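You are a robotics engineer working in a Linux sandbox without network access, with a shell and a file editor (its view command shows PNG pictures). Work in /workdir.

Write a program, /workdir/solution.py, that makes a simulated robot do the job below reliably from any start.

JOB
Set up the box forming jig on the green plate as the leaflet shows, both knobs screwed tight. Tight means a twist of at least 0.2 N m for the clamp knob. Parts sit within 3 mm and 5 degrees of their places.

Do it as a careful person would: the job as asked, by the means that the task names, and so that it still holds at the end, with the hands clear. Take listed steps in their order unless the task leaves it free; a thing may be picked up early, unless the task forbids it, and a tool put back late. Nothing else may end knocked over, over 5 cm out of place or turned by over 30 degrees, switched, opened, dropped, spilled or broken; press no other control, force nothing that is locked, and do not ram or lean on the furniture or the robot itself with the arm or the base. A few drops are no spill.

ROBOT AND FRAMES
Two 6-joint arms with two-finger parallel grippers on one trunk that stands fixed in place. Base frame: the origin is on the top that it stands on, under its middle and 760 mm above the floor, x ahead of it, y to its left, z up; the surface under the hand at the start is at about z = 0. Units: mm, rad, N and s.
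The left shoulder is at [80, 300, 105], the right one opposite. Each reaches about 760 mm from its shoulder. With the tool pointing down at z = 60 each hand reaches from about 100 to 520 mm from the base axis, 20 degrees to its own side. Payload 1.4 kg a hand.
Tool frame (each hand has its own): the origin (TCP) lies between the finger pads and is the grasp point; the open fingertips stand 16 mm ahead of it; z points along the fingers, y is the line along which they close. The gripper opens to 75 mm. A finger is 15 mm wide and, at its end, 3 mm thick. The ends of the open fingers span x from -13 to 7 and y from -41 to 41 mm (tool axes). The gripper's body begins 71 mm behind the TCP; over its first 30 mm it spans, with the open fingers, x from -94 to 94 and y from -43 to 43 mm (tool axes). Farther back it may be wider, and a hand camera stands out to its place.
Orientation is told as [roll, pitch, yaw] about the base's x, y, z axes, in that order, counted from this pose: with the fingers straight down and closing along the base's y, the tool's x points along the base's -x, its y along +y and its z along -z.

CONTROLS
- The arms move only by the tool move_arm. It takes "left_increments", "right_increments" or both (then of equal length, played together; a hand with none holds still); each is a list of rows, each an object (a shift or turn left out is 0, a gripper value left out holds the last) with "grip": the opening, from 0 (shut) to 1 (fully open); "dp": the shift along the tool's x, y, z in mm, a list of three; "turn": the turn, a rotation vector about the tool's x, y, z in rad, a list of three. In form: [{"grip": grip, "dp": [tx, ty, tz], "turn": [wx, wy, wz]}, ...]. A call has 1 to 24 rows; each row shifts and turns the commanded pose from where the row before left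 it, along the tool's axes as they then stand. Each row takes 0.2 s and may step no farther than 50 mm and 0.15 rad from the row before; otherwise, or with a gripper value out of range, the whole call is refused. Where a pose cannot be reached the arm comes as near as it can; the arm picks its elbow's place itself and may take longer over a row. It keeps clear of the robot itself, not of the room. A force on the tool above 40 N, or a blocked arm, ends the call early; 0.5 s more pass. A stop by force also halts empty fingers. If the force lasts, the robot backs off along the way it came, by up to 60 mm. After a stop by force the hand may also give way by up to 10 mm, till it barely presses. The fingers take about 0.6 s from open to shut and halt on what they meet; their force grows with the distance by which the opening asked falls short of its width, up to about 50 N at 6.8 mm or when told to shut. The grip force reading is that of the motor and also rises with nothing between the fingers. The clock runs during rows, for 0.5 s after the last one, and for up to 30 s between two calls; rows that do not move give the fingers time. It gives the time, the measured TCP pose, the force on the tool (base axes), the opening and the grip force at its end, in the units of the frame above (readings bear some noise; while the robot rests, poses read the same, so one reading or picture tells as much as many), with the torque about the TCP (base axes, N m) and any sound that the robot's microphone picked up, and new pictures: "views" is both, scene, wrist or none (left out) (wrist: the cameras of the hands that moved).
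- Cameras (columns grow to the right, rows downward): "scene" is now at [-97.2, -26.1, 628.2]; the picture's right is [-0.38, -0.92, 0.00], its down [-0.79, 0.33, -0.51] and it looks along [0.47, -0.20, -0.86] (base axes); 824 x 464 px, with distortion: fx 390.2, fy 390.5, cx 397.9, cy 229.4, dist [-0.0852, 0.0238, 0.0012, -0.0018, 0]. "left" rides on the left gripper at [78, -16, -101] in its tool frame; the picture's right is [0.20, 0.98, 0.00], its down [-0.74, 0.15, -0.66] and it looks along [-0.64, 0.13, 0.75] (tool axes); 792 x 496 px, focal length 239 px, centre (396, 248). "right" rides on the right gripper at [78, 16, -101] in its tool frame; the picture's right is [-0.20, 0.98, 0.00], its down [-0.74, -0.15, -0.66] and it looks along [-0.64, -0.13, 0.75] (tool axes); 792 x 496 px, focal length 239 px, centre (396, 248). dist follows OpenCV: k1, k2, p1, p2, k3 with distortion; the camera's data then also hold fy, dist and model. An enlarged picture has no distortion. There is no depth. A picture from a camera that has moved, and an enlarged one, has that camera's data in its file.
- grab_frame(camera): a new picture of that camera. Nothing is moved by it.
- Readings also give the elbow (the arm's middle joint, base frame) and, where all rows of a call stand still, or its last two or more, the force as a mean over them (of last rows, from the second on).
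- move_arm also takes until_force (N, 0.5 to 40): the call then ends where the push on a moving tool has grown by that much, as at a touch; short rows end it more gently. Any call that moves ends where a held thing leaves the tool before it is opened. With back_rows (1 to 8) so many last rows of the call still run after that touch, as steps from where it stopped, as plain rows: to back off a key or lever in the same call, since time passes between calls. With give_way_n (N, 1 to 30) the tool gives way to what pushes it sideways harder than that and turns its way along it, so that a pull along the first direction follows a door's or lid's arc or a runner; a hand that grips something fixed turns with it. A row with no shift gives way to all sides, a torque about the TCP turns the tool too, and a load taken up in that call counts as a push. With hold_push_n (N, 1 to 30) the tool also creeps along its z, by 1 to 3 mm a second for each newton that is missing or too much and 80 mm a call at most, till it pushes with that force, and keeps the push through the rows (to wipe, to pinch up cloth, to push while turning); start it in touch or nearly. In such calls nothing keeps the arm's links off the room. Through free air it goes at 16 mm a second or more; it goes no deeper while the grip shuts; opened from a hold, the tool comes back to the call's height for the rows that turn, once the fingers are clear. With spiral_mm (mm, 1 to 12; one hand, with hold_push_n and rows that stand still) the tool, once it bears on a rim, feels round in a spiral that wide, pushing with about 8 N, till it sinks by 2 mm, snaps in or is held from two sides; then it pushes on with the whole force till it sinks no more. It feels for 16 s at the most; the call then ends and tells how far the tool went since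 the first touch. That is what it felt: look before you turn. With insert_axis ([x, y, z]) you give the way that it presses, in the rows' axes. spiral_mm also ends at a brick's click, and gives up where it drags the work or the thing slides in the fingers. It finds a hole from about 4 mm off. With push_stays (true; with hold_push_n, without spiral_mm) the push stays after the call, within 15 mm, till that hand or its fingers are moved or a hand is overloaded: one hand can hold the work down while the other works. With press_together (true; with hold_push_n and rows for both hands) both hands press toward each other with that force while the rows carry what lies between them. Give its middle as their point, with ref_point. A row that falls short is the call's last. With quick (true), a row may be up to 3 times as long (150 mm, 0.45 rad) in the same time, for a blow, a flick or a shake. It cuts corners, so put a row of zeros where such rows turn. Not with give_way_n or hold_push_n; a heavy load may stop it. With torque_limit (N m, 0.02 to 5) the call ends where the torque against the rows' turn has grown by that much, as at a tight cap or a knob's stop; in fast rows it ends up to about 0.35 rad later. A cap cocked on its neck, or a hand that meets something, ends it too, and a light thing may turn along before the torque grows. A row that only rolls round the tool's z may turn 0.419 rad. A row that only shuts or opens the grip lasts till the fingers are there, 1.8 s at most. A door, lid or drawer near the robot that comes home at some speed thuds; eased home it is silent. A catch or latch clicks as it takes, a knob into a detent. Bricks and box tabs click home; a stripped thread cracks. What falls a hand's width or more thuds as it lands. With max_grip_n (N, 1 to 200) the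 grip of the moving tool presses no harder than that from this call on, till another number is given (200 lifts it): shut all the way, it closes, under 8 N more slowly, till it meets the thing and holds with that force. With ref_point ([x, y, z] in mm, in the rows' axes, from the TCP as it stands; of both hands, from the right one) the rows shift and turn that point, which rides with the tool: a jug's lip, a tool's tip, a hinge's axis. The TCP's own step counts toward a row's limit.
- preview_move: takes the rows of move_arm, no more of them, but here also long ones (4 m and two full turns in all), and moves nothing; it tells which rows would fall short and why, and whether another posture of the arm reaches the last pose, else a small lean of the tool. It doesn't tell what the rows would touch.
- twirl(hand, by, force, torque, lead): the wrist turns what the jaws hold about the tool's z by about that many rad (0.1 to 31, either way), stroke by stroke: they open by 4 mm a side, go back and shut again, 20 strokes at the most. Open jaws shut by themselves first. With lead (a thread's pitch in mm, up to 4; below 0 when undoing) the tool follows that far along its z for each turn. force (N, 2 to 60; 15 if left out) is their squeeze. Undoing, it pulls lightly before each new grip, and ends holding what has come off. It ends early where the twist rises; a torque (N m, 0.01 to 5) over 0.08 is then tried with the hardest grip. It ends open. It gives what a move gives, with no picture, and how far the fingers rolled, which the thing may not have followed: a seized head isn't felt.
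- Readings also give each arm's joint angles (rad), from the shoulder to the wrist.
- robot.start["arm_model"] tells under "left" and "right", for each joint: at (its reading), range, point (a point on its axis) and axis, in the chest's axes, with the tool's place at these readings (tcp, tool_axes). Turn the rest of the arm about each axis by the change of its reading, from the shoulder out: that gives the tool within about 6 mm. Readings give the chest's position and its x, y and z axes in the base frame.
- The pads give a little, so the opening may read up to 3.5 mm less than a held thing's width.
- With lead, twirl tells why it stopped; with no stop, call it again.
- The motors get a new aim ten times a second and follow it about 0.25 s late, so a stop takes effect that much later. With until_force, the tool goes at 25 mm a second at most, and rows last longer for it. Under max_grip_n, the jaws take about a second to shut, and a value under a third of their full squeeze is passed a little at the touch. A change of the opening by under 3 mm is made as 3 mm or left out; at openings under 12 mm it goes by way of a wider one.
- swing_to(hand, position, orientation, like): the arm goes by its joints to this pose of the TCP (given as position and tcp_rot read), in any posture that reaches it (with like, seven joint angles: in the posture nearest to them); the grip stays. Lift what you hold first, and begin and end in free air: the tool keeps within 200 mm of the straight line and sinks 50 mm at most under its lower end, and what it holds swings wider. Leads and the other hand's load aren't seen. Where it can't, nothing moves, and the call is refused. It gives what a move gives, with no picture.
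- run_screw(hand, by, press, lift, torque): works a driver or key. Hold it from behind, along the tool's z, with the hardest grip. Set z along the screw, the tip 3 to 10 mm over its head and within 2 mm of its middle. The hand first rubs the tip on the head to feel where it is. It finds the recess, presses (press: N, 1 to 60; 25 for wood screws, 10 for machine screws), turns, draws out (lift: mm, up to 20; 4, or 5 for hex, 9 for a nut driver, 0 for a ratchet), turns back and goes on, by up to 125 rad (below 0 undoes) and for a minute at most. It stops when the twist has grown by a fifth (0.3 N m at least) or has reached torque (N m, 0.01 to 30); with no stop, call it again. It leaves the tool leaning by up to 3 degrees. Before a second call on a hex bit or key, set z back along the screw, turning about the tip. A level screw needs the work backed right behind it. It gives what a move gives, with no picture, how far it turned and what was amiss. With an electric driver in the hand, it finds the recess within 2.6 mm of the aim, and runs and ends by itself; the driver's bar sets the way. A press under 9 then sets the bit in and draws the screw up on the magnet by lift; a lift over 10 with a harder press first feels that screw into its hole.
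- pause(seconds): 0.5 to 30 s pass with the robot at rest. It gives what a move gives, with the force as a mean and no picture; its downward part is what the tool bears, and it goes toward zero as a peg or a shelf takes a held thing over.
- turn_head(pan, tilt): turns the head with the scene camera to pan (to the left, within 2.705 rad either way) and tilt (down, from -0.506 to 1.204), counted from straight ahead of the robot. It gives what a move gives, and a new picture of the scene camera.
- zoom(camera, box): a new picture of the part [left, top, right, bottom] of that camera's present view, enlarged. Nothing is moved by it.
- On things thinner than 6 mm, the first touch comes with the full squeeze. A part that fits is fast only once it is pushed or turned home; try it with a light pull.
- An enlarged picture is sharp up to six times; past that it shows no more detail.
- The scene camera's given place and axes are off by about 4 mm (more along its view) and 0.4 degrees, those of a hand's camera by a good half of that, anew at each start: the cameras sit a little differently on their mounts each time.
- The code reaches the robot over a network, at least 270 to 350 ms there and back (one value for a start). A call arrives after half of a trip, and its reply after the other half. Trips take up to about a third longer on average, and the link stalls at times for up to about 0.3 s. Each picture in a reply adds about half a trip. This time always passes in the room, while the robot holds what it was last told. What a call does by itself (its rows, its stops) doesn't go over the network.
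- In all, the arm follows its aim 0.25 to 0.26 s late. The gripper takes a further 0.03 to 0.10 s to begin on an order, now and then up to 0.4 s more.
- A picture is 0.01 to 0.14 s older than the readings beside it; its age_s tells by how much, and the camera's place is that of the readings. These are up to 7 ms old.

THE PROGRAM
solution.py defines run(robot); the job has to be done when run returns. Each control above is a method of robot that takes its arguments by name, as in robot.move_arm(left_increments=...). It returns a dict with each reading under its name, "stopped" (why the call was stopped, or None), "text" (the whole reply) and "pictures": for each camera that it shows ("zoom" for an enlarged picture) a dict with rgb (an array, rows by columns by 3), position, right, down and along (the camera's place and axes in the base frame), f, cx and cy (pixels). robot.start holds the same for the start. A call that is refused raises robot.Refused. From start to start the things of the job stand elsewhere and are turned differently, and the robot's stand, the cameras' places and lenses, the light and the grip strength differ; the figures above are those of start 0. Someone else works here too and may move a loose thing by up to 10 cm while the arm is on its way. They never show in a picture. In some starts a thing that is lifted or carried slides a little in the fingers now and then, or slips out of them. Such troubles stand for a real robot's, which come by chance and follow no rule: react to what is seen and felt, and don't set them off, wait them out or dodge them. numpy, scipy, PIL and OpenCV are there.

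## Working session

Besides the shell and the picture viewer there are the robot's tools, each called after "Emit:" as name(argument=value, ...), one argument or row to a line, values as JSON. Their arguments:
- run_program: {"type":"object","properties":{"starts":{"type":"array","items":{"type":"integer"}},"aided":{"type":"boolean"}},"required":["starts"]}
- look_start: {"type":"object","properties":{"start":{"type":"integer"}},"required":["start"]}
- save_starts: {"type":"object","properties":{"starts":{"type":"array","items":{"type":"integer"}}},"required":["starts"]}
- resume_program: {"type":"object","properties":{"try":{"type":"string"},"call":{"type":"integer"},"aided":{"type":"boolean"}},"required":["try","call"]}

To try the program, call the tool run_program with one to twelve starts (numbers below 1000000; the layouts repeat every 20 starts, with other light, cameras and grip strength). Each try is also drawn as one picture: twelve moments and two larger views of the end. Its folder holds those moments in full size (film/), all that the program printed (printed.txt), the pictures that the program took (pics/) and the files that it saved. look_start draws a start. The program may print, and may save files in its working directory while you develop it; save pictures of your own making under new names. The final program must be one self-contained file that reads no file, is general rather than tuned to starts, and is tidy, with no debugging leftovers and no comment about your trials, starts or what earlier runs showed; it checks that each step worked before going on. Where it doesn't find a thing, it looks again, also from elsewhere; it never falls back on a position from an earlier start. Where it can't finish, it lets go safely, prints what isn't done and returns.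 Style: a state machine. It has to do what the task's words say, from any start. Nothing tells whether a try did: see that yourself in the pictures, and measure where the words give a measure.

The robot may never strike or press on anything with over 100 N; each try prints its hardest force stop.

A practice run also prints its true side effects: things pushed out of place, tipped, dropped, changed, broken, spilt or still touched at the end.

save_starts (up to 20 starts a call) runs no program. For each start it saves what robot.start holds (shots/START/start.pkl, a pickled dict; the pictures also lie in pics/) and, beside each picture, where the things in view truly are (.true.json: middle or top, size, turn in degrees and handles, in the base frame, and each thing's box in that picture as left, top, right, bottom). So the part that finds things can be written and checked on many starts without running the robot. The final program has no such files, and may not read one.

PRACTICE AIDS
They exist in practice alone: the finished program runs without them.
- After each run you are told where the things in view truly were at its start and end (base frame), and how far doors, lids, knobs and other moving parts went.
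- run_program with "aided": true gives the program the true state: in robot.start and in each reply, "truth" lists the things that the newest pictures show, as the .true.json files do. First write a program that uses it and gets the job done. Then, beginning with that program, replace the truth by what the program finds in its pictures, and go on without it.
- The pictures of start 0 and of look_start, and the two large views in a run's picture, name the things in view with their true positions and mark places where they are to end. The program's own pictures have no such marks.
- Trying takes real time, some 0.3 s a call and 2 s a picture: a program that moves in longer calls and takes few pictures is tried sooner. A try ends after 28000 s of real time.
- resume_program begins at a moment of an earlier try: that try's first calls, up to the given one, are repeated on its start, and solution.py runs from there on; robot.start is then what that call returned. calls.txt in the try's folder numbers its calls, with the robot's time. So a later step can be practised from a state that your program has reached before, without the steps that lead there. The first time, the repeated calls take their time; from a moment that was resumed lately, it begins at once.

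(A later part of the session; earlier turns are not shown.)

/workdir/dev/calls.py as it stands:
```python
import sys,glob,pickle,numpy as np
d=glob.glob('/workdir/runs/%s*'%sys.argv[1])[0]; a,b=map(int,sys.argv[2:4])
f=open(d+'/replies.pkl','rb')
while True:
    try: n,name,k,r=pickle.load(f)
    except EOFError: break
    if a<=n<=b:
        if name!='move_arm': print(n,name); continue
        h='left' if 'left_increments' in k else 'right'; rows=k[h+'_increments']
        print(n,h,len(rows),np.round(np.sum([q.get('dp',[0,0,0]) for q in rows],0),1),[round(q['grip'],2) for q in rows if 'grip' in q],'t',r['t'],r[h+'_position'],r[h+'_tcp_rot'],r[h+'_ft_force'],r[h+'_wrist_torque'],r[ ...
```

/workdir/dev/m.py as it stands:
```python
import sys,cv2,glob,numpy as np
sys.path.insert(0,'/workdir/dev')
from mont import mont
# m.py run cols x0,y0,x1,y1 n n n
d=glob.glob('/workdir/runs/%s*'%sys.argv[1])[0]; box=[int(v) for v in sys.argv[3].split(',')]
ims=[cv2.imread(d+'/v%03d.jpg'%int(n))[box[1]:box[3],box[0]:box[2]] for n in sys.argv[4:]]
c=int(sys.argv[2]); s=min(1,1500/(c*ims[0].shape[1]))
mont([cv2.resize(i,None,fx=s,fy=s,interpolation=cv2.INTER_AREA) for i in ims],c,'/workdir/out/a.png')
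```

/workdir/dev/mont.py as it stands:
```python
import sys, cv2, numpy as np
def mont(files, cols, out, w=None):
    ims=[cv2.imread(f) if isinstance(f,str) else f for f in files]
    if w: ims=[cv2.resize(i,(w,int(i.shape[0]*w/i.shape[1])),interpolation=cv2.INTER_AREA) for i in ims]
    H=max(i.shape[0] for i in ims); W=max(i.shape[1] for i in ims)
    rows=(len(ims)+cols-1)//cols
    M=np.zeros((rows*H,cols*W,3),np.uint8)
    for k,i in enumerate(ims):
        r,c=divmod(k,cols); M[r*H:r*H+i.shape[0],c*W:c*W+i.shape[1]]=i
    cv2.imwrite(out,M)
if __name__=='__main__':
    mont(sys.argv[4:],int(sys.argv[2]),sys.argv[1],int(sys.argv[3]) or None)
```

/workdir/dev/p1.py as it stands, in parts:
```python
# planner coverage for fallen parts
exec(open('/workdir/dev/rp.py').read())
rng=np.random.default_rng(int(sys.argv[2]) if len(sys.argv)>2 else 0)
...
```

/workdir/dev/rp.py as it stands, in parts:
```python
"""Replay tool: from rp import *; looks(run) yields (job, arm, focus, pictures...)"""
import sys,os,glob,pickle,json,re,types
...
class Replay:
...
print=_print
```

View /workdir/runs/024_start104/film.png

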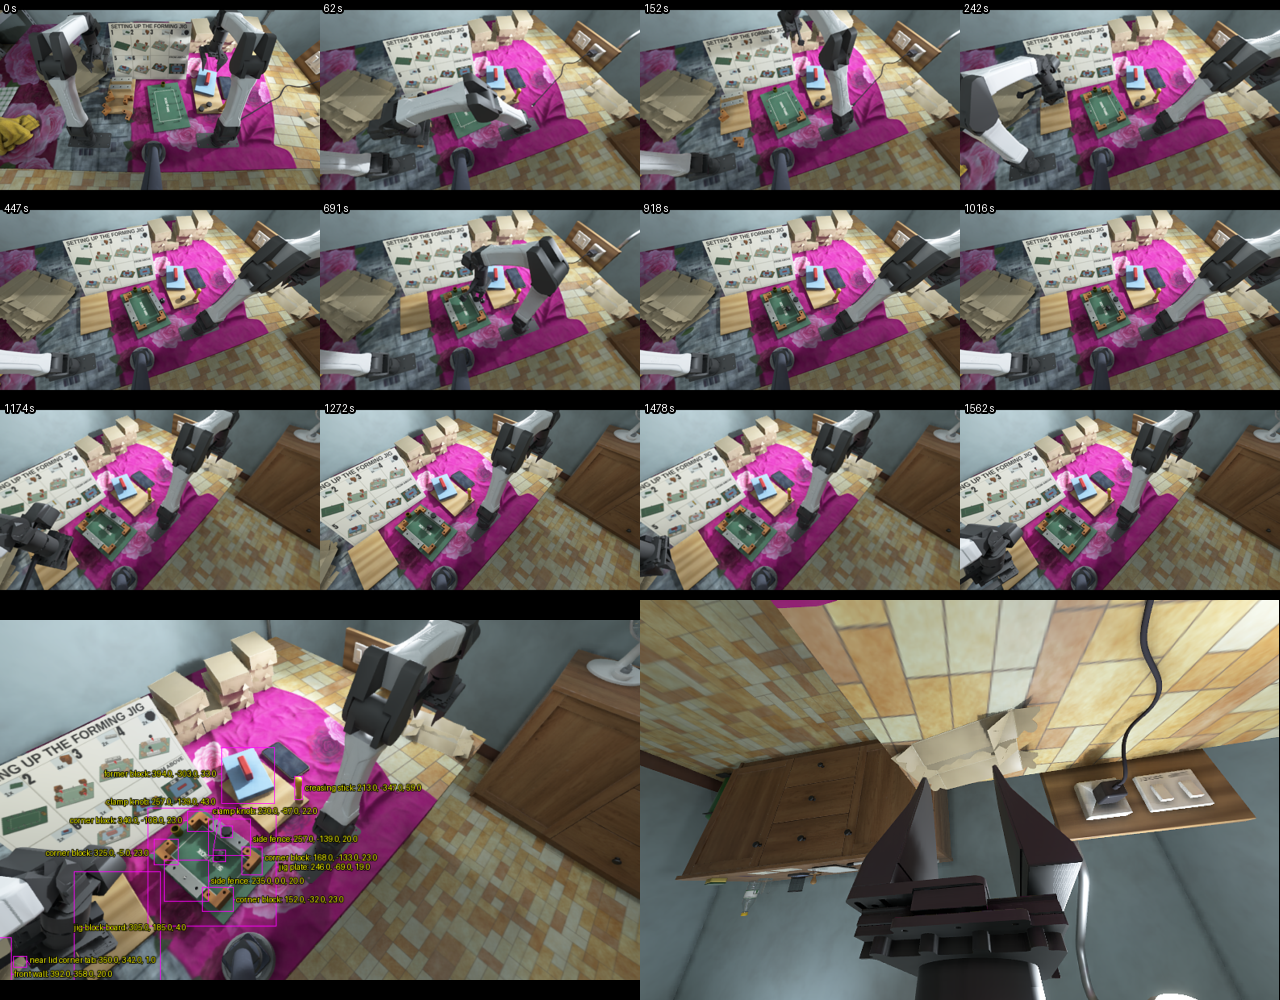

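```bash
cd /workdir; grep -v 'stops so far' runs/024_start104/log.txt | awk '/^#3[4-9][0-9] /{p=1} p' | cut -c1-200 | grep -v seated | sed -n 1,135p
```

```text
#366 t=734 choose
#366 t=734 search
  s373 6.5s plate [244.1 -66.4  -0. ] 8.5 | knob [ 255. -160.   20.] t90 q0.44 
#373 t=744 choose
== knob right cost 20.8 w 26 steep 31 from [ 255.1 -159.8   20.4] to [304.9 -60.8  10.1] STAGE 7.9s
#373 t=744 approach
  v377 0.7s plate 0.82/169 C [ 0.1  0.8  0.9  0.   0.2 -0. ] focus 0.49/110 at [ 259.1 -163.3   17.6] tilt 90.0 
  s377 6.8s plate [244.1 -66.4  -0. ] 8.5 | knob [ 256. -172.   29.] t174 q0.34 
#377 t=776 choose
== knob right cost 36.1 w 26 steep 24 from [ 255.6 -172.1   28.8] to [245.4 -75.   26.5] STAGE 8.0s
#377 t=776 approach
  v381 0.6s plate 0.83/202 C [0.3 0.2 1.  0.  0.1 0.2] focus 0.49/130 at [ 256.1 -167.4   29.1] tilt 180.0 
  s381 6.2s plate [244.1 -66.4  -0. ] 8.5 | knob [ 256. -171.    6.] t0 q0.52 
#381 t=795 choose
== knob right cost 0.2 w 26 steep 0 from [ 256.2 -171.5    6.5] to [233.5   3.8  32. ] slot 0.3s
#381 t=795 approach
  v385 0.5s plate 0.85/165 C [ 1.8  0.1 -0.4  0.  -0.1  0.1] focus 0.57/98 at [ 255.6 -168.9    9.3] tilt 0.0 
  = knob right cost 0.0 w 26 steep 0 from [ 255.6 -168.9    9.3] to [233.5   3.8  32. ] slot 0.9s
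#385 t=806 grip
  v388 0.6s plate 0.85/156 C [ 1.3  0.4 -0.1  0.1 -0.1  0. ] focus 0.61/86 at [ 255.9 -168.8    8.9] tilt 0.0 
#392 t=817 carry
#393 t=821 aim
  v395 0.6s plate 0.82/221 C [ 0.2  1.6 -0.1  0.2 -0.   0.2] held 0.62/59 slip [-2.6  0.6  3.7 -0.2 -0.  -1.2] off [ 4.8 -0.6 22.1  0.7 -0.4  0.8] 
  v400 0.6s plate 0.83/174 C [ 0.2  1.1  0.1  0.1 -0.   0.1] held 0.61/61 slip [-2.9  0.5  4.1  0.   0.2 -2.3] off [ 0.7  0.8 10.2 -0.1  0.   1. ] 
  v405 0.6s plate 0.84/171 C [-0.2  0.9 -0.   0.1  0.1  0.1] held 0.61/60 slip [-2.2  0.6  3.3 -0.1  0.1 -1.1] off [-0.   0.9 11.   0.5 -0.4 -1.3] 
  v409 0.6s plate 0.83/174 C [-0.2  0.7 -0.   0.   0.1  0.2] held 0.62/61 slip [-2.9  0.4  4.1 -0.1  0.  -1.4] off [ 0.6 -0.1 10.4  0.1 -0.1  0.3] 
#409 t=834 thread
  height 19.5 [-3.9, -4.4, -2.2]
#414 t=846 retry
#416 t=848 aim
  v418 0.6s plate 0.84/176 C [ 1.3  1.   1.2  0.2 -0.1  0. ] held 0.60/61 slip [-2.5  0.4  3.8  0.1 -0.1 -1.7] off [-0.5  0.3 12.8 -0.1 -0.2  0.6] 
#418 t=848 thread
  height 22.7 [-1.1, -2.3, -0.8]
#423 t=860 retry
#425 t=863 aim
  v427 0.6s plate 0.84/181 C [ 1.1  0.5 -0.1  0.2  0.  -0.1] held 0.58/63 slip [-2.1  0.3  3.1  0.1  0.1  1.9] off [-0.4  0.6 15.3  0.1 -0.1 -3.3] 
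  v435 0.6s plate 0.84/186 C [-0.2  1.  -0.3  0.1  0.   0.2] held 0.59/64 slip [-1.8  0.1  2.8 -0.1  0.3  4.5] off [-0.5 -0.1 11.7  0.3  0.  -2.9] 
  v439 0.6s plate 0.84/191 C [-0.8  1.  -0.5  0.2  0.1  0.2] held 0.63/61 slip [-2.2  0.4  3.6  0.2 -0.2 -1.9] off [ 0.3  0.3 10.7 -0.3 -1.1  6.6] 
  v447 0.6s plate 0.84/173 C [-2.2  0.9 -0.2 -0.   0.3  0.3] held 0.63/62 slip [-2.   0.4  3.4  0.2 -0.3 -0.7] off [ 0.5  0.7 10.7  0.3 -0.6 -1.2] 
  v455 0.6s plate 0.84/173 C [-2.9  1.1 -0.3  0.   0.5  0.3] held 0.57/60 slip [ 0.6  1.4  0.9  0.  -0.2 -3.5] off [-2.5  1.3 13.3  0.4 -0.5  2.8] 
#459 t=897 thread
  height 11.1 [5.7, -0.1, 12.8]
#463 t=904 release
   #464 move_arm stopped in row 1 (right hand): the force on the tool passed its limit at 40 N (the readings are from after the
!! Setback in state release: stopped in row 1 (right hand): the force on the tool passed its limit at 40 N (the readings are from after the stop); the commanded pose is now the measured one
#464 t=906 recover
#466 t=909 survey
  s472 7.8s plate [244.9 -66.3   0. ] 8.6 | former [ 394. -302.    5.] t1 q0.64 | stick [ 219. -352.    4.] t4 q0.57 MISSING knob
#472 t=918 choose
#472 t=918 search
  s477 6.4s plate [244.9 -66.3   0. ] 8.6 MISSING knob
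  s482 6.8s plate [244.9 -66.3   0. ] 8.6 MISSING knob
  v485 0.4s plate 0.79/223 C [ 2.2  1.   0.2 -0.  -0.1  0.1] 
  s485 6.5s plate [244.9 -66.3   0. ] 8.6 MISSING knob
  v487 0.2s plate 0.86/3 C [ 0.5  0.1  0.2 -0.  -0.1  0.1] 
  s487 6.7s plate [244.9 -66.3   0. ] 8.6 | knob [383. 286.  25.] t85 q0.38 
#487 t=968 choose
== knob left cost 16.5 w 26 steep 25 from [382.8 286.   24.7] to [305.6 -54.   10.1] STAGE 7.6s
#487 t=968 approach
  v491 0.4s plate 0.83/17 C [-0.4  1.2 -0.4  0.1  0.1 -0.1] focus 0.50/122 at [381.7 287.6  31.4] tilt 90.0 
  s491 6.4s plate [244.9 -66.3   0. ] 8.6 MISSING knob
!! Setback in state approach: the knob is not where it was
#491 t=996 recover
#493 t=1007 survey
  s499 10.2s plate [244.3 -66.2   0. ] 8.6 | former [ 393. -302.    5.] t1 q0.64 | stick [ 219. -352.    4.] t4 q0.53 MISSING knob
#499 t=1016 choose
#499 t=1016 search
  s504 6.5s plate [244.3 -66.2   0. ] 8.6 MISSING knob
  s509 6.0s plate [244.3 -66.2   0. ] 8.6 | knob [232. -88.   3.] t0 q0.36 
#509 t=1041 choose
== knob right cost 2.6 w 26 steep 0 from [232.2 -87.8   2.8] to [233.6   4.   32. ] slot 0.3s
#509 t=1041 approach
  v514 0.5s plate 0.81/202 C [ 0.4 -0.  -0.1  0.  -0.  -0. ] focus 0.37/128 at [232.2 -87.8   2.8] tilt 0.0 LOW knob:0.37/128
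  s514 5.6s plate [244.3 -66.2   0. ] 8.6 MISSING knob
!! Setback in state approach: the knob is not where it was
#514 t=1059 recover
#516 t=1069 survey
  s522 9.5s plate [244.4 -66.4   0. ] 8.6 | former [ 394. -303.    4.] t1 q0.63 | stick [ 218. -352.    4.] t4 q0.58 MISSING knob
#522 t=1078 choose
#522 t=1078 search
  s527 7.2s plate [244.4 -66.4   0. ] 8.6 MISSING knob
  s532 6.9s plate [244.4 -66.4   0. ] 8.6 MISSING knob
  v535 0.4s plate 0.75/280 C [ 1.2 -0.  -0.2  0.1 -0.   0. ] 
  s535 6.5s plate [244.4 -66.4   0. ] 8.6 MISSING knob
  v537 0.2s plate 0.79/87 C [ 0.9  0.9  0.2  0.  -0.   0.2] 
  s537 6.2s plate [244.4 -66.4   0. ] 8.6 MISSING knob
  v539 0.1s plate 0.00/0 C [ 0.  0.  0.  0. -0. -0.] 
  s539 5.8s plate [244.4 -66.4   0. ] 8.6 MISSING knob
  v541 0.3s plate 0.72/206 C [ 0.5 -0.6 -0.6  0.1 -0.1 -0. ] 
  s541 6.4s plate [244.4 -66.4   0. ] 8.6 | knob [328. 281.  17.] t107 q0.41 
#541 t=1150 choose
== knob left cost 28.4 w 26 steep 6 from [327.7 280.5  16.7] to [243.  -57.5  21.7] STAGE 7.4s
#541 t=1150 approach
  v545 0.4s plate 0.81/13 C [ 0.2 -0.4 -0.2 -0.1  0.   0.1] focus 0.36/178 at [327.7 281.1  18.3] tilt 107.2 LOW knob:0.36/178
  s545 6.3s plate [244.4 -66.4   0. ] 8.6 MISSING knob
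!! Setback in state approach: the knob is not where it was
#545 t=1176 recover
#547 t=1187 survey
  s553 10.3s plate [244.3 -66.8   0. ] 8.6 | former [ 393. -302.    5.] t1 q0.64 | stick [ 215. -349.    4.] t0 q0.00 | knob [225. -77.  19.] t90 q0.39 
#553 t=1196 choose
== knob right cost 23.4 w 26 steep 46 from [224.8 -77.1  18.7] to [300.2 -56.4  10.1] STAGE 8.2s
#553 t=1196 approach
  v558 0.5s plate 0.67/364 C [-0.8 -0.   0.3 -0.   0.5  0.1] focus 0.55/62 at [222.6 -76.2  21.5] tilt 90.0 
  s558 6.3s plate [244.3 -66.8   0. ] 8.6 | knob [ 106. -208.   26.] t158 q0.39 
!! Setback in state approach: the knob is not where it was
#558 t=1228 recover
#560 t=1238 survey
  s566 8.2s plate [244.8 -67.5   0. ] 8.7 | former [ 394. -303.    5.] t1 q0.63 | stick [ 216. -350.    3.] t0 q0.00 MISSING knob
#566 t=1248 choose
#566 t=1248 search
  s571 6.4s plate [244.8 -67.5   0. ] 8.7 MISSING knob
  s576 6.6s plate [244.8 -67.5   0. ] 8.7 MISSING knob
  v579 0.4s plate 0.74/208 C [ 1.1  1.5  0.2  0.1 -0.1 -0.1] 
  s579 6.2s plate [244.8 -67.5   0. ] 8.7 MISSING knob
  v581 0.2s plate 0.86/2 C [ 0.3  0.3  0.1  0.  -0.   0.1] 
  s581 5.9s plate [244.8 -67.5   0. ] 8.7 MISSING knob
  v583 0.1s plate 0.00/0 C [ 0.  0.  0. -0. -0.  0.] 
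  s583 5.9s plate [244.8 -67.5   0. ] 8.7 MISSING knob
  v585 0.3s plate 0.64/141 C [ 0.3  0.4 -0.4  0.1 -0.1 -0.1] 
  s585 5.1s plate [244.8 -67.5   0. ] 8.7 MISSING knob
  v587 0.2s plate 0.76/65 C [ 0.2  0.9  0.   0.  -0.   0.2] 
  s587 5.2s plate [244.8 -67.5   0. ] 8.7 | knob [181. 239.  19.] t98 q0.42 
#587 t=1326 choose
== knob left cost 28.9 w 26 steep 9 from [181.3 238.9  18.7] to [192.5 -71.   21.7] STAGE 7.7s
#587 t=1326 approach
  v591 0.4s plate 0.00/0 C [-0.4  0.8  0.   0.1  0.  -0. ] focus 0.49/186 at [179.1 244.8  25.1] tilt 104.3 
  s591 6.4s plate [244.8 -67.5   0. ] 8.7 MISSING knob
!! Setback in state approach: the knob is not where it was
#591 t=1352 recover
#593 t=1362 survey
  s599 11.2s plate [244.  -67.2  -0. ] 8.7 | former [ 393. -303.    5.] t1 q0.63 | stick [ 213. -348.    5.] t0 q0.54 MISSING knob
#599 t=1372 choose
#599 t=1372 search
  s604 6.8s plate [244.  -67.2  -0. ] 8.7 MISSING knob
  s609 6.3s plate [244.  -67.2  -0. ] 8.7 MISSING knob
```

```bash
cd /workdir; python3 dev/calls.py 024_start104 406 466 | grep -v -E 'grab|zoom' | cut -c1-200; python3 dev/m.py 024_start104 2 0,0,1584,992 409 455 514 558 2>&1 | tail -1
```

```text
406 right 1 [-0.1 -0.8  0.7] [] t 833.1 [227.3, 19.4, 70.8] [0.051, -0.064, 0.147] [-0.1, -0.8, -0.6] [0.04, -0.05, -0.02] 26.1 
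407 right 1 [-0.7  0.2  0.6] [] t 834.2 [227.8, 19.5, 70.9] [0.052, -0.064, 0.159] [-1.3, -2.1, 0.3] [-0.01, -0.03, -0.01] 26.1 
410 right 4 [ 1.3 -0.1 11.9] [] t 837.5 [228.2, 20.0, 70.2] [0.056, -0.066, 0.157] [0.9, 1.1, 6.5] [-0.07, 0.13, 0.02] 26.1 
411 right 8 [ 0.5 -0.1 -2.4] [] t 840.0 [229.0, 22.7, 72.5] [0.098, 0.004, -0.738] [4.1, 1.8, 6.8] [-0.16, -0.02, 0.1] 26.1 
412 right 5 [ -0.2   1.6 -19. ] [] t 841.8 [224.6, 17.5, 78.3] [0.062, -0.004, -0.736] [-0.1, -0.7, -0.5] [0.02, 0.06, 0.02] 26.1 
413 right 2 [-0.1  0.2 -5. ] [] t 843.1 [224.0, 17.1, 81.4] [0.054, -0.005, -0.736] [-1.0, -1.4, -0.1] [0.06, -0.01, 0.0] 26.1 
414 right 8 [-0.4  0.4  2.1] [] t 845.5 [225.6, 16.3, 79.8] [0.021, -0.066, 0.155] [-3.9, -4.4, -2.2] [0.06, -0.01, -0.07] 26.1 
415 right 3 [ -0.7   0.  -10. ] [] t 847.0 [225.2, 16.5, 88.7] [0.017, -0.063, 0.157] [0.7, 0.0, -0.2] [0.03, -0.01, -0.01] 26.1 
416 right 2 [-1.5  2.3 15.9] [] t 848.2 [228.6, 20.3, 74.3] [0.054, -0.068, 0.156] [2.6, 6.0, 1.3] [-0.1, -0.04, -0.05] 26.1 
419 right 5 [ 0.4 -0.9 14.3] [] t 851.7 [228.0, 19.9, 71.0] [0.072, -0.077, 0.149] [1.7, 0.3, 4.8] [-0.08, 0.03, -0.01] 26.1 
420 right 8 [ 0.6 -0.  -2.4] [] t 854.2 [229.2, 23.4, 73.2] [0.106, -0.007, -0.752] [0.2, -1.2, 3.4] [-0.01, 0.05, 0.08] 26.1 
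421 right 5 [ -0.4   1.8 -18.9] [] t 856.0 [227.1, 20.2, 80.4] [0.079, -0.013, -0.752] [0.0, -1.1, -0.5] [0.02, 0.04, -0.01] 26.1 
422 right 2 [-0.1  0.3 -5. ] [] t 857.2 [227.1, 20.4, 84.7] [0.077, -0.013, -0.752] [0.5, -1.4, -0.8] [0.07, 0.0, 0.04] 26.1 
423 right 8 [-0.5  0.2  2.2] [] t 859.7 [227.3, 19.2, 84.4] [0.049, -0.082, 0.141] [-1.1, -2.3, -0.8] [-0.01, -0.01, -0.02] 26.1 
424 right 3 [ -0.8   0.3 -10. ] [] t 861.2 [228.3, 20.0, 94.5] [0.049, -0.082, 0.143] [-1.2, 0.0, -0.2] [0.02, -0.01, -0.01] 26.1 
425 right 3 [ 0.7 -1.2 20.5] [] t 862.7 [229.0, 20.2, 74.9] [0.058, -0.068, 0.147] [-4.1, -5.1, -1.3] [0.0, -0.07, -0.02] 26.1 
428 right 1 [ 1.4 -0.6  4.8] [] t 865.4 [228.2, 19.9, 71.3] [0.059, -0.068, 0.203] [1.5, 1.5, 1.0] [-0.06, 0.01, -0.03] 26.1 
429 right 1 [ 0.3 -0.2  1.3] [] t 866.5 [227.9, 20.1, 71.2] [0.056, -0.07, 0.204] [1.1, 1.3, 1.2] [-0.04, 0.03, -0.04] 26.1 
430 right 1 [ 0.1 -0.5  1.2] [] t 867.6 [228.3, 19.8, 71.0] [0.056, -0.068, 0.206] [-2.9, -4.1, 0.5] [-0.03, -0.06, -0.07] 26.1 
431 right 1 [ 0.4 -0.1  1. ] [] t 868.6 [228.7, 19.8, 71.2] [0.057, -0.07, 0.204] [2.4, 3.5, 2.6] [-0.08, 0.03, -0.08] 26.1 
432 right 1 [0.8 0.  1.2] [] t 869.7 [227.8, 20.4, 70.7] [0.058, -0.07, 0.208] [1.3, 0.2, 3.4] [-0.02, 0.04, 0.0] 26.1 
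433 right 1 [ 0.  -0.7  0.7] [] t 870.8 [227.9, 20.3, 70.6] [0.054, -0.072, 0.206] [3.2, 1.8, 2.9] [-0.01, 0.05, -0.01] 26.1 
436 right 1 [1.  0.4 1.2] [] t 873.5 [227.8, 20.4, 70.3] [0.052, -0.078, 0.246] [-0.2, -1.6, 3.7] [-0.05, 0.0, -0.03] 26.1 
437 right 1 [0.9 0.4 0.9] [] t 874.5 [227.3, 20.6, 70.2] [0.044, -0.081, 0.26] [-2.2, -4.4, 1.8] [-0.01, -0.08, -0.09] 26.1 
440 right 2 [ 1.5 -0.1  0.1] [] t 877.4 [227.5, 21.0, 70.2] [0.052, -0.068, 0.161] [-2.9, -3.7, 2.5] [0.0, 0.01, 0.08] 26.1 
441 right 1 [ 1.7 -0.6  0. ] [] t 878.4 [227.8, 21.1, 70.6] [0.065, -0.061, 0.142] [5.2, 4.3, 6.0] [-0.05, 0.05, 0.07] 26.1 
442 right 1 [ 2.  -0.7  0.4] [] t 879.5 [227.4, 20.9, 70.4] [0.063, -0.059, 0.138] [1.0, -1.2, 3.0] [-0.05, -0.02, -0.04] 26.1 
443 right 1 [ 1.6 -0.6  0.3] [] t 880.7 [227.7, 21.3, 70.4] [0.063, -0.064, 0.147] [3.6, 3.0, 5.3] [-0.13, -0.07, -0.09] 26.1 
444 right 1 [ 2.  -0.9  0.2] [] t 881.8 [226.6, 20.7, 70.5] [0.061, -0.065, 0.147] [1.0, -1.6, 3.5] [-0.01, -0.02, 0.0] 26.1 
445 right 1 [ 0.8 -0.5  0.4] [] t 882.9 [226.4, 20.7, 70.4] [0.061, -0.065, 0.147] [1.2, -0.3, 5.0] [-0.03, -0.05, -0.03] 26.1 
448 right 1 [ 1.9 -0.3  0.3] [] t 885.5 [226.4, 20.9, 70.5] [0.061, -0.061, 0.161] [3.4, 1.5, 5.7] [-0.04, -0.01, 0.02] 26.1 
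449 right 1 [ 1.9 -0.5  0.4] [] t 886.6 [226.2, 20.8, 70.4] [0.061, -0.061, 0.162] [3.6, -0.6, 4.5] [-0.04, -0.04, -0.02] 26.1 
450 right 1 [ 1.7 -0.5  0.3] [] t 887.7 [226.4, 20.8, 70.2] [0.058, -0.059, 0.173] [3.6, -0.6, 5.9] [0.01, -0.03, 0.01] 26.1 
451 right 1 [ 1.9 -0.4  0.1] [] t 888.8 [226.1, 20.9, 70.1] [0.058, -0.059, 0.169] [0.0, -3.5, 4.2] [0.04, -0.06, 0.06] 26.1 
452 right 1 [ 1.6 -0.5 -0. ] [] t 889.9 [226.0, 20.9, 70.3] [0.059, -0.063, 0.171] [4.3, 2.4, 6.0] [-0.07, -0.06, 0.06] 26.1 
453 right 1 [ 1.5 -0.6  0.2] [] t 890.9 [225.4, 21.0, 70.3] [0.061, -0.063, 0.169] [5.1, 1.8, 6.4] [-0.02, -0.07, 0.06] 25.7 
456 right 1 [-0.7 -1.7  2.9] [] t 893.7 [225.8, 20.7, 70.0] [0.064, -0.05, 0.126] [0.4, -2.5, 6.3] [-0.02, -0.16, -0.02] 25.7 
457 right 1 [-0.5 -1.3  2.6] [] t 894.7 [225.6, 20.9, 69.8] [0.063, -0.051, 0.117] [3.9, 0.4, 9.5] [-0.01, -0.03, 0.04] 25.7 
458 right 1 [-0.6 -1.5  2.4] [] t 895.8 [225.9, 20.7, 69.6] [0.063, -0.051, 0.122] [3.4, 0.6, 8.7] [-0.05, -0.04, -0.04] 25.7 
459 right 1 [-0.4 -1.2  2.2] [] t 896.9 [226.0, 20.6, 69.7] [0.063, -0.051, 0.119] [4.2, 3.5, 10.4] [-0.06, 0.0, 0.01] 25.7 
460 right 5 [ 0.4 -1.6 14.3] [] t 898.8 [226.6, 20.7, 68.9] [0.078, -0.061, 0.117] [4.7, 0.9, 16.3] [-0.1, 0.02, 0.0] 25.7 
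461 right 8 [ 0.7  0.1 -2.7] [] t 901.2 [228.2, 21.2, 71.2] [0.103, 0.009, -0.787] [2.6, -2.0, 14.7] [-0.14, -0.02, 0.04] 25.7 
462 right 5 [ -0.1   1.7 -19. ] [] t 903.1 [227.3, 19.3, 71.1] [0.073, -0.002, -0.789] [0.9, -1.5, 5.4] [0.03, 0.03, 0.05] 25.7 
463 right 3 [ 0.2 -0.6 10. ] [] t 904.5 [227.1, 19.3, 70.6] [0.081, -0.002, -0.789] [5.7, -0.1, 12.8] [-0.07, 0.02, 0.05] 25.7 
464 right 1 [0 0 0] [0.49] t 905.8 [219.2, 11.7, 54.6] [0.028, -0.016, -0.778] [-1.3, 0.0, -0.2] [0.01, -0.05, -0.03] 37.1 stopped in row 1 (right hand): the force on the tool passed 
465 right 1 [0 0 0] [0.64] t 907.0 [219.0, 11.6, 54.6] [0.028, -0.014, -0.773] [-0.7, -0.5, -0.1] [0.02, -0.02, -0.04] 48.0 
466 right 4 [ -1.5   0.8 -50.1] [] t 908.7 [217.3, 9.4, 100.6] [0.012, -0.017, -0.773] [0.0, -0.3, -1.4] [-0.01, 0.0, 0.02] 48.0 
```

View /workdir/out/a.png

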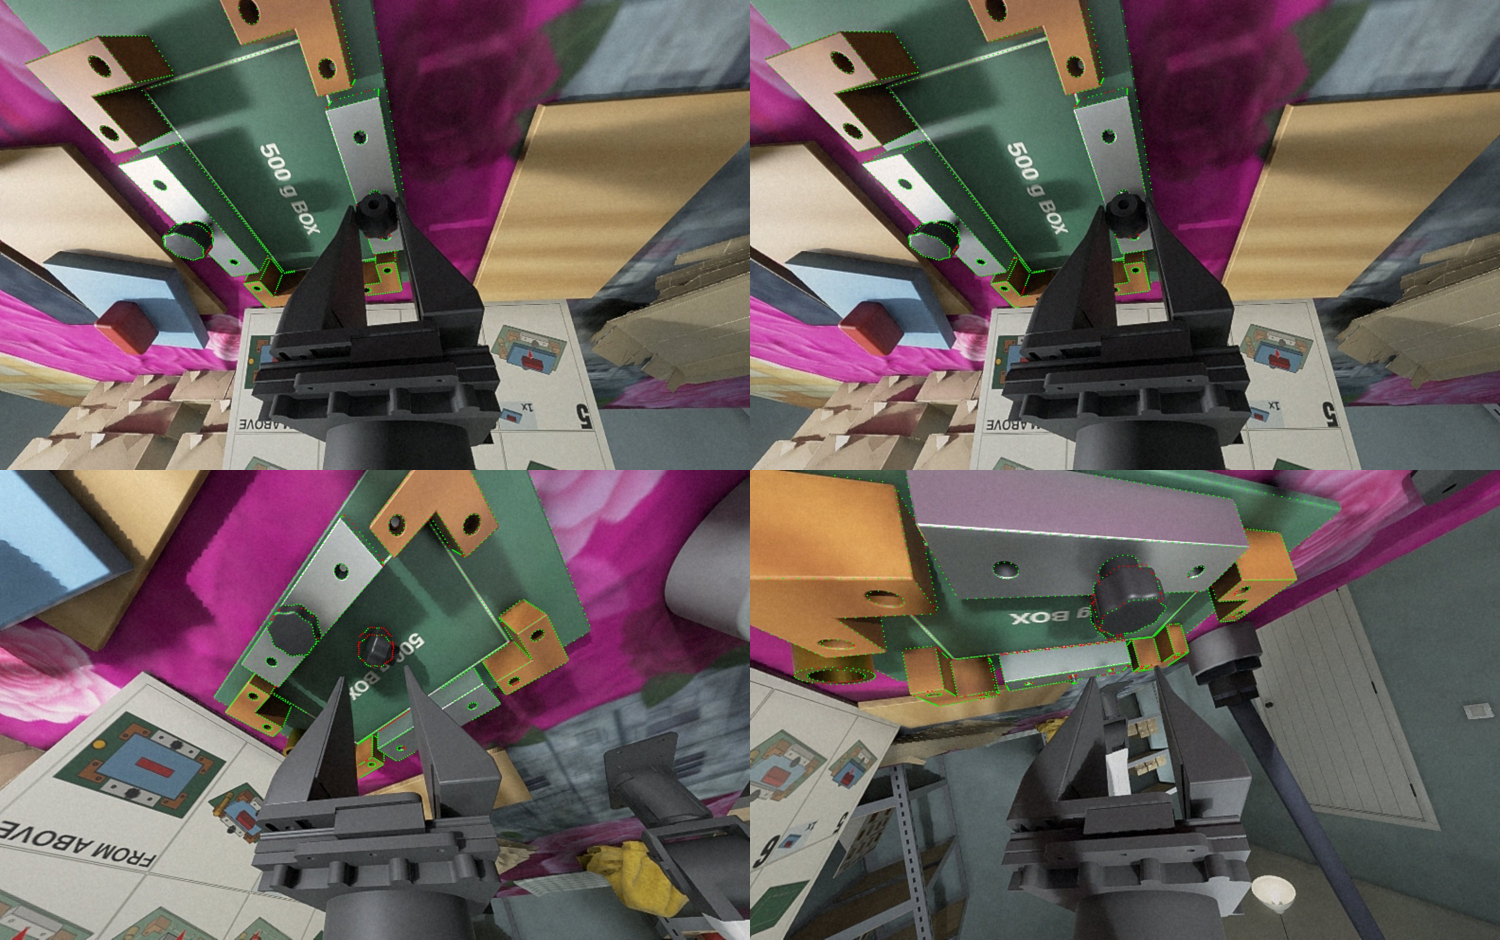

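```bash
cd /workdir; cat > /tmp/q9.py <<'E'
exec(open('/workdir/dev/rp.py').read())
ims=[]
for run,ns in(('024_start104',(224,377,381,385,409,514,491,591)),('023_start115',(361,365,376,416,444,499,524)),('023_start98',(346,))):
    R=Replay(run)
    for n in ns:
        im=cv2.imread(R.R[n][2]['pictures']['zoom']['file']); h,w=im.shape[:2]
        im=im[h//2-200:h//2+200,w//2-200:w//2+200]; im=(255*(im/255.)**0.6).astype(np.uint8)
        cv2.putText(im,str(n),(5,20),0,.7,(0,255,255),2); ims.append(im)
print(w,h)
mont(ims,4,'/workdir/out/a.png')
E
python3 /tmp/q9.py; sed -n 1,95p src/b_shapes.py
```

```text
792 496
# ---------------------------------------------------------------- models of the things

# For each colour, one or more ranges of hue (degrees), saturation and the logarithm of brightness.
ANY = (-180, 540)
COLOURS = {'green': [((115, 170), (0.15, 0.6), (3.3, 5.4))],
           'orange': [((10, 28), (0.3, 0.9), (3.2, 5.6))],
           'blue': [((190, 222), (0.15, 0.55), (4.7, 5.6))],
           'red': [((-9, 9), (0.4, 1), (3.7, 5.6))],
           'yellow': [((35, 56), (0.5, 1), (3.5, 5.6))],
           'bright': [(ANY, (0, 0.13), (4.6, 5.6))],
           'paper': [(ANY, (0, 0.2), (4.85, 5.6))],
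           'dark': [(ANY, (0, 0.17), (0, 4.5)), (ANY, (0, 0.36), (0, 3.8))],
           'hole': [(ANY, (0, 1), (0, 4.2))]}


def lattice(x, y, z):
    return np.stack(np.meshgrid(x, y, z), -1).reshape(-1, 3).astype(float)


def circle(radius, z, count):
    turns = np.arange(count) * 2 * math.pi / count
    return np.column_stack([radius * np.cos(turns), radius * np.sin(turns), np.full(count, z)])


class Shape:
    """Convex solids, which hide what lies behind them, and the lines and spots of colour that a camera can see."""
    sunk = -np.inf

    def __init__(self):
        self.solids, self.corners, self.lathes = [], np.zeros((0, 3)), np.zeros((0, 6))
        self.lines, self.spots = np.zeros((0, 14)), np.zeros((0, 7))

    def solid(self, points):
        points = np.asarray(points, float)
        middle = points.mean(0)
        planes = np.unique(ConvexHull(points).equations.round(5), axis=0)
        self.solids.append((planes, middle, np.linalg.norm(points - middle, axis=1).max(), points))
        self.corners = np.concatenate([self.corners, points])

    def box(self, x, y, z):
        self.solid([(a, b, c) for a in x for b in y for c in z])

    def post(self, x, y, radius, z):
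        self.solid(np.concatenate([circle(radius, height, 12) + [x, y, 0] for height in z]))

    def add(self, points, directions, faces, weight, stripe=0.0):
        columns = [points, directions, [stripe, weight], faces[0], faces[1]]
        columns = [np.broadcast_to(column, (len(points), np.shape(column)[-1])) for column in columns]
        self.lines = np.concatenate([self.lines, np.concatenate(columns, 1)])

    def line(self, start, end, faces, weight=1.0, stripe=0.0, pitch=3.0):
        start, end = np.asarray(start, float), np.asarray(end, float)
        count = max(2, round(length(end - start) / pitch))
        shares = (np.arange(count) + 1.0) / (count + 1)
        self.add(start + shares[:, None] * (end - start), unit(end - start), faces, weight, stripe)

    def ring(self, x, y, z, radius, facing=1, weight=1.0, wall=False, pitch=2.0):
        out = circle(1, 0, max(12, round(2 * math.pi * radius / pitch)))
        self.add([x, y, z] + radius * out, np.cross(UP, out), (UP * facing, out if wall else UP * facing), weight)

    def prism(self, outline, low, high, weights=(1.0, 1.0, 1.0), pitch=3.0):
        """The top, upright and bottom edges of an outline that runs anticlockwise."""
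        outline = [np.array([x, y, 0.0]) for x, y in outline]
        sides = [unit(np.cross(b - a, UP)) for a, b in zip(outline, outline[1:] + outline[:1])]
        for i, (a, b) in enumerate(zip(outline, outline[1:] + outline[:1])):
            edges = ((a + UP * high, b + UP * high, UP), (a + UP * low, a + UP * high, sides[i - 1]),
                     (a + UP * low, b + UP * low, -UP))
            for (start, end, other), weight in zip(edges, weights):
                if weight:
                    self.line(start, end, (sides[i], other), weight, pitch=pitch)

    def lathe(self, x, y, profile, weight=1.0):
        """A turned surface given as (z, radius) pairs; its outline depends on the viewpoint."""
        z = np.arange(profile[0][0] + 0.5, profile[-1][0], 0.05 if len(profile) > 2 else 1.0)
        radius = np.interp(z, *np.transpose(profile))
        slope = gaussian_filter1d(np.gradient(radius, z), 4, mode='nearest')
        self.lathes = np.concatenate([self.lathes, np.transpose(np.broadcast_arrays(x, y, z, radius, slope, weight))])

    def paint(self, colour, points, normals):
        points = np.asarray(points, float)
        number = np.full((len(points), 1), list(COLOURS).index(colour))
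        columns = [points, np.broadcast_to(normals, points.shape), number]
        self.spots = np.concatenate([self.spots, np.concatenate(columns, 1)])

    def paint_round(self, colour, radius, heights):
        points = np.concatenate([circle(radius, z, 10) for z in heights])
        self.paint(colour, points, unit(points * [1, 1, 0]))

    def points(self):
        return np.concatenate([self.corners, self.lines[::3, :3]])

    def outermost(self):
        return self.corners[ConvexHull(self.corners).vertices]
```

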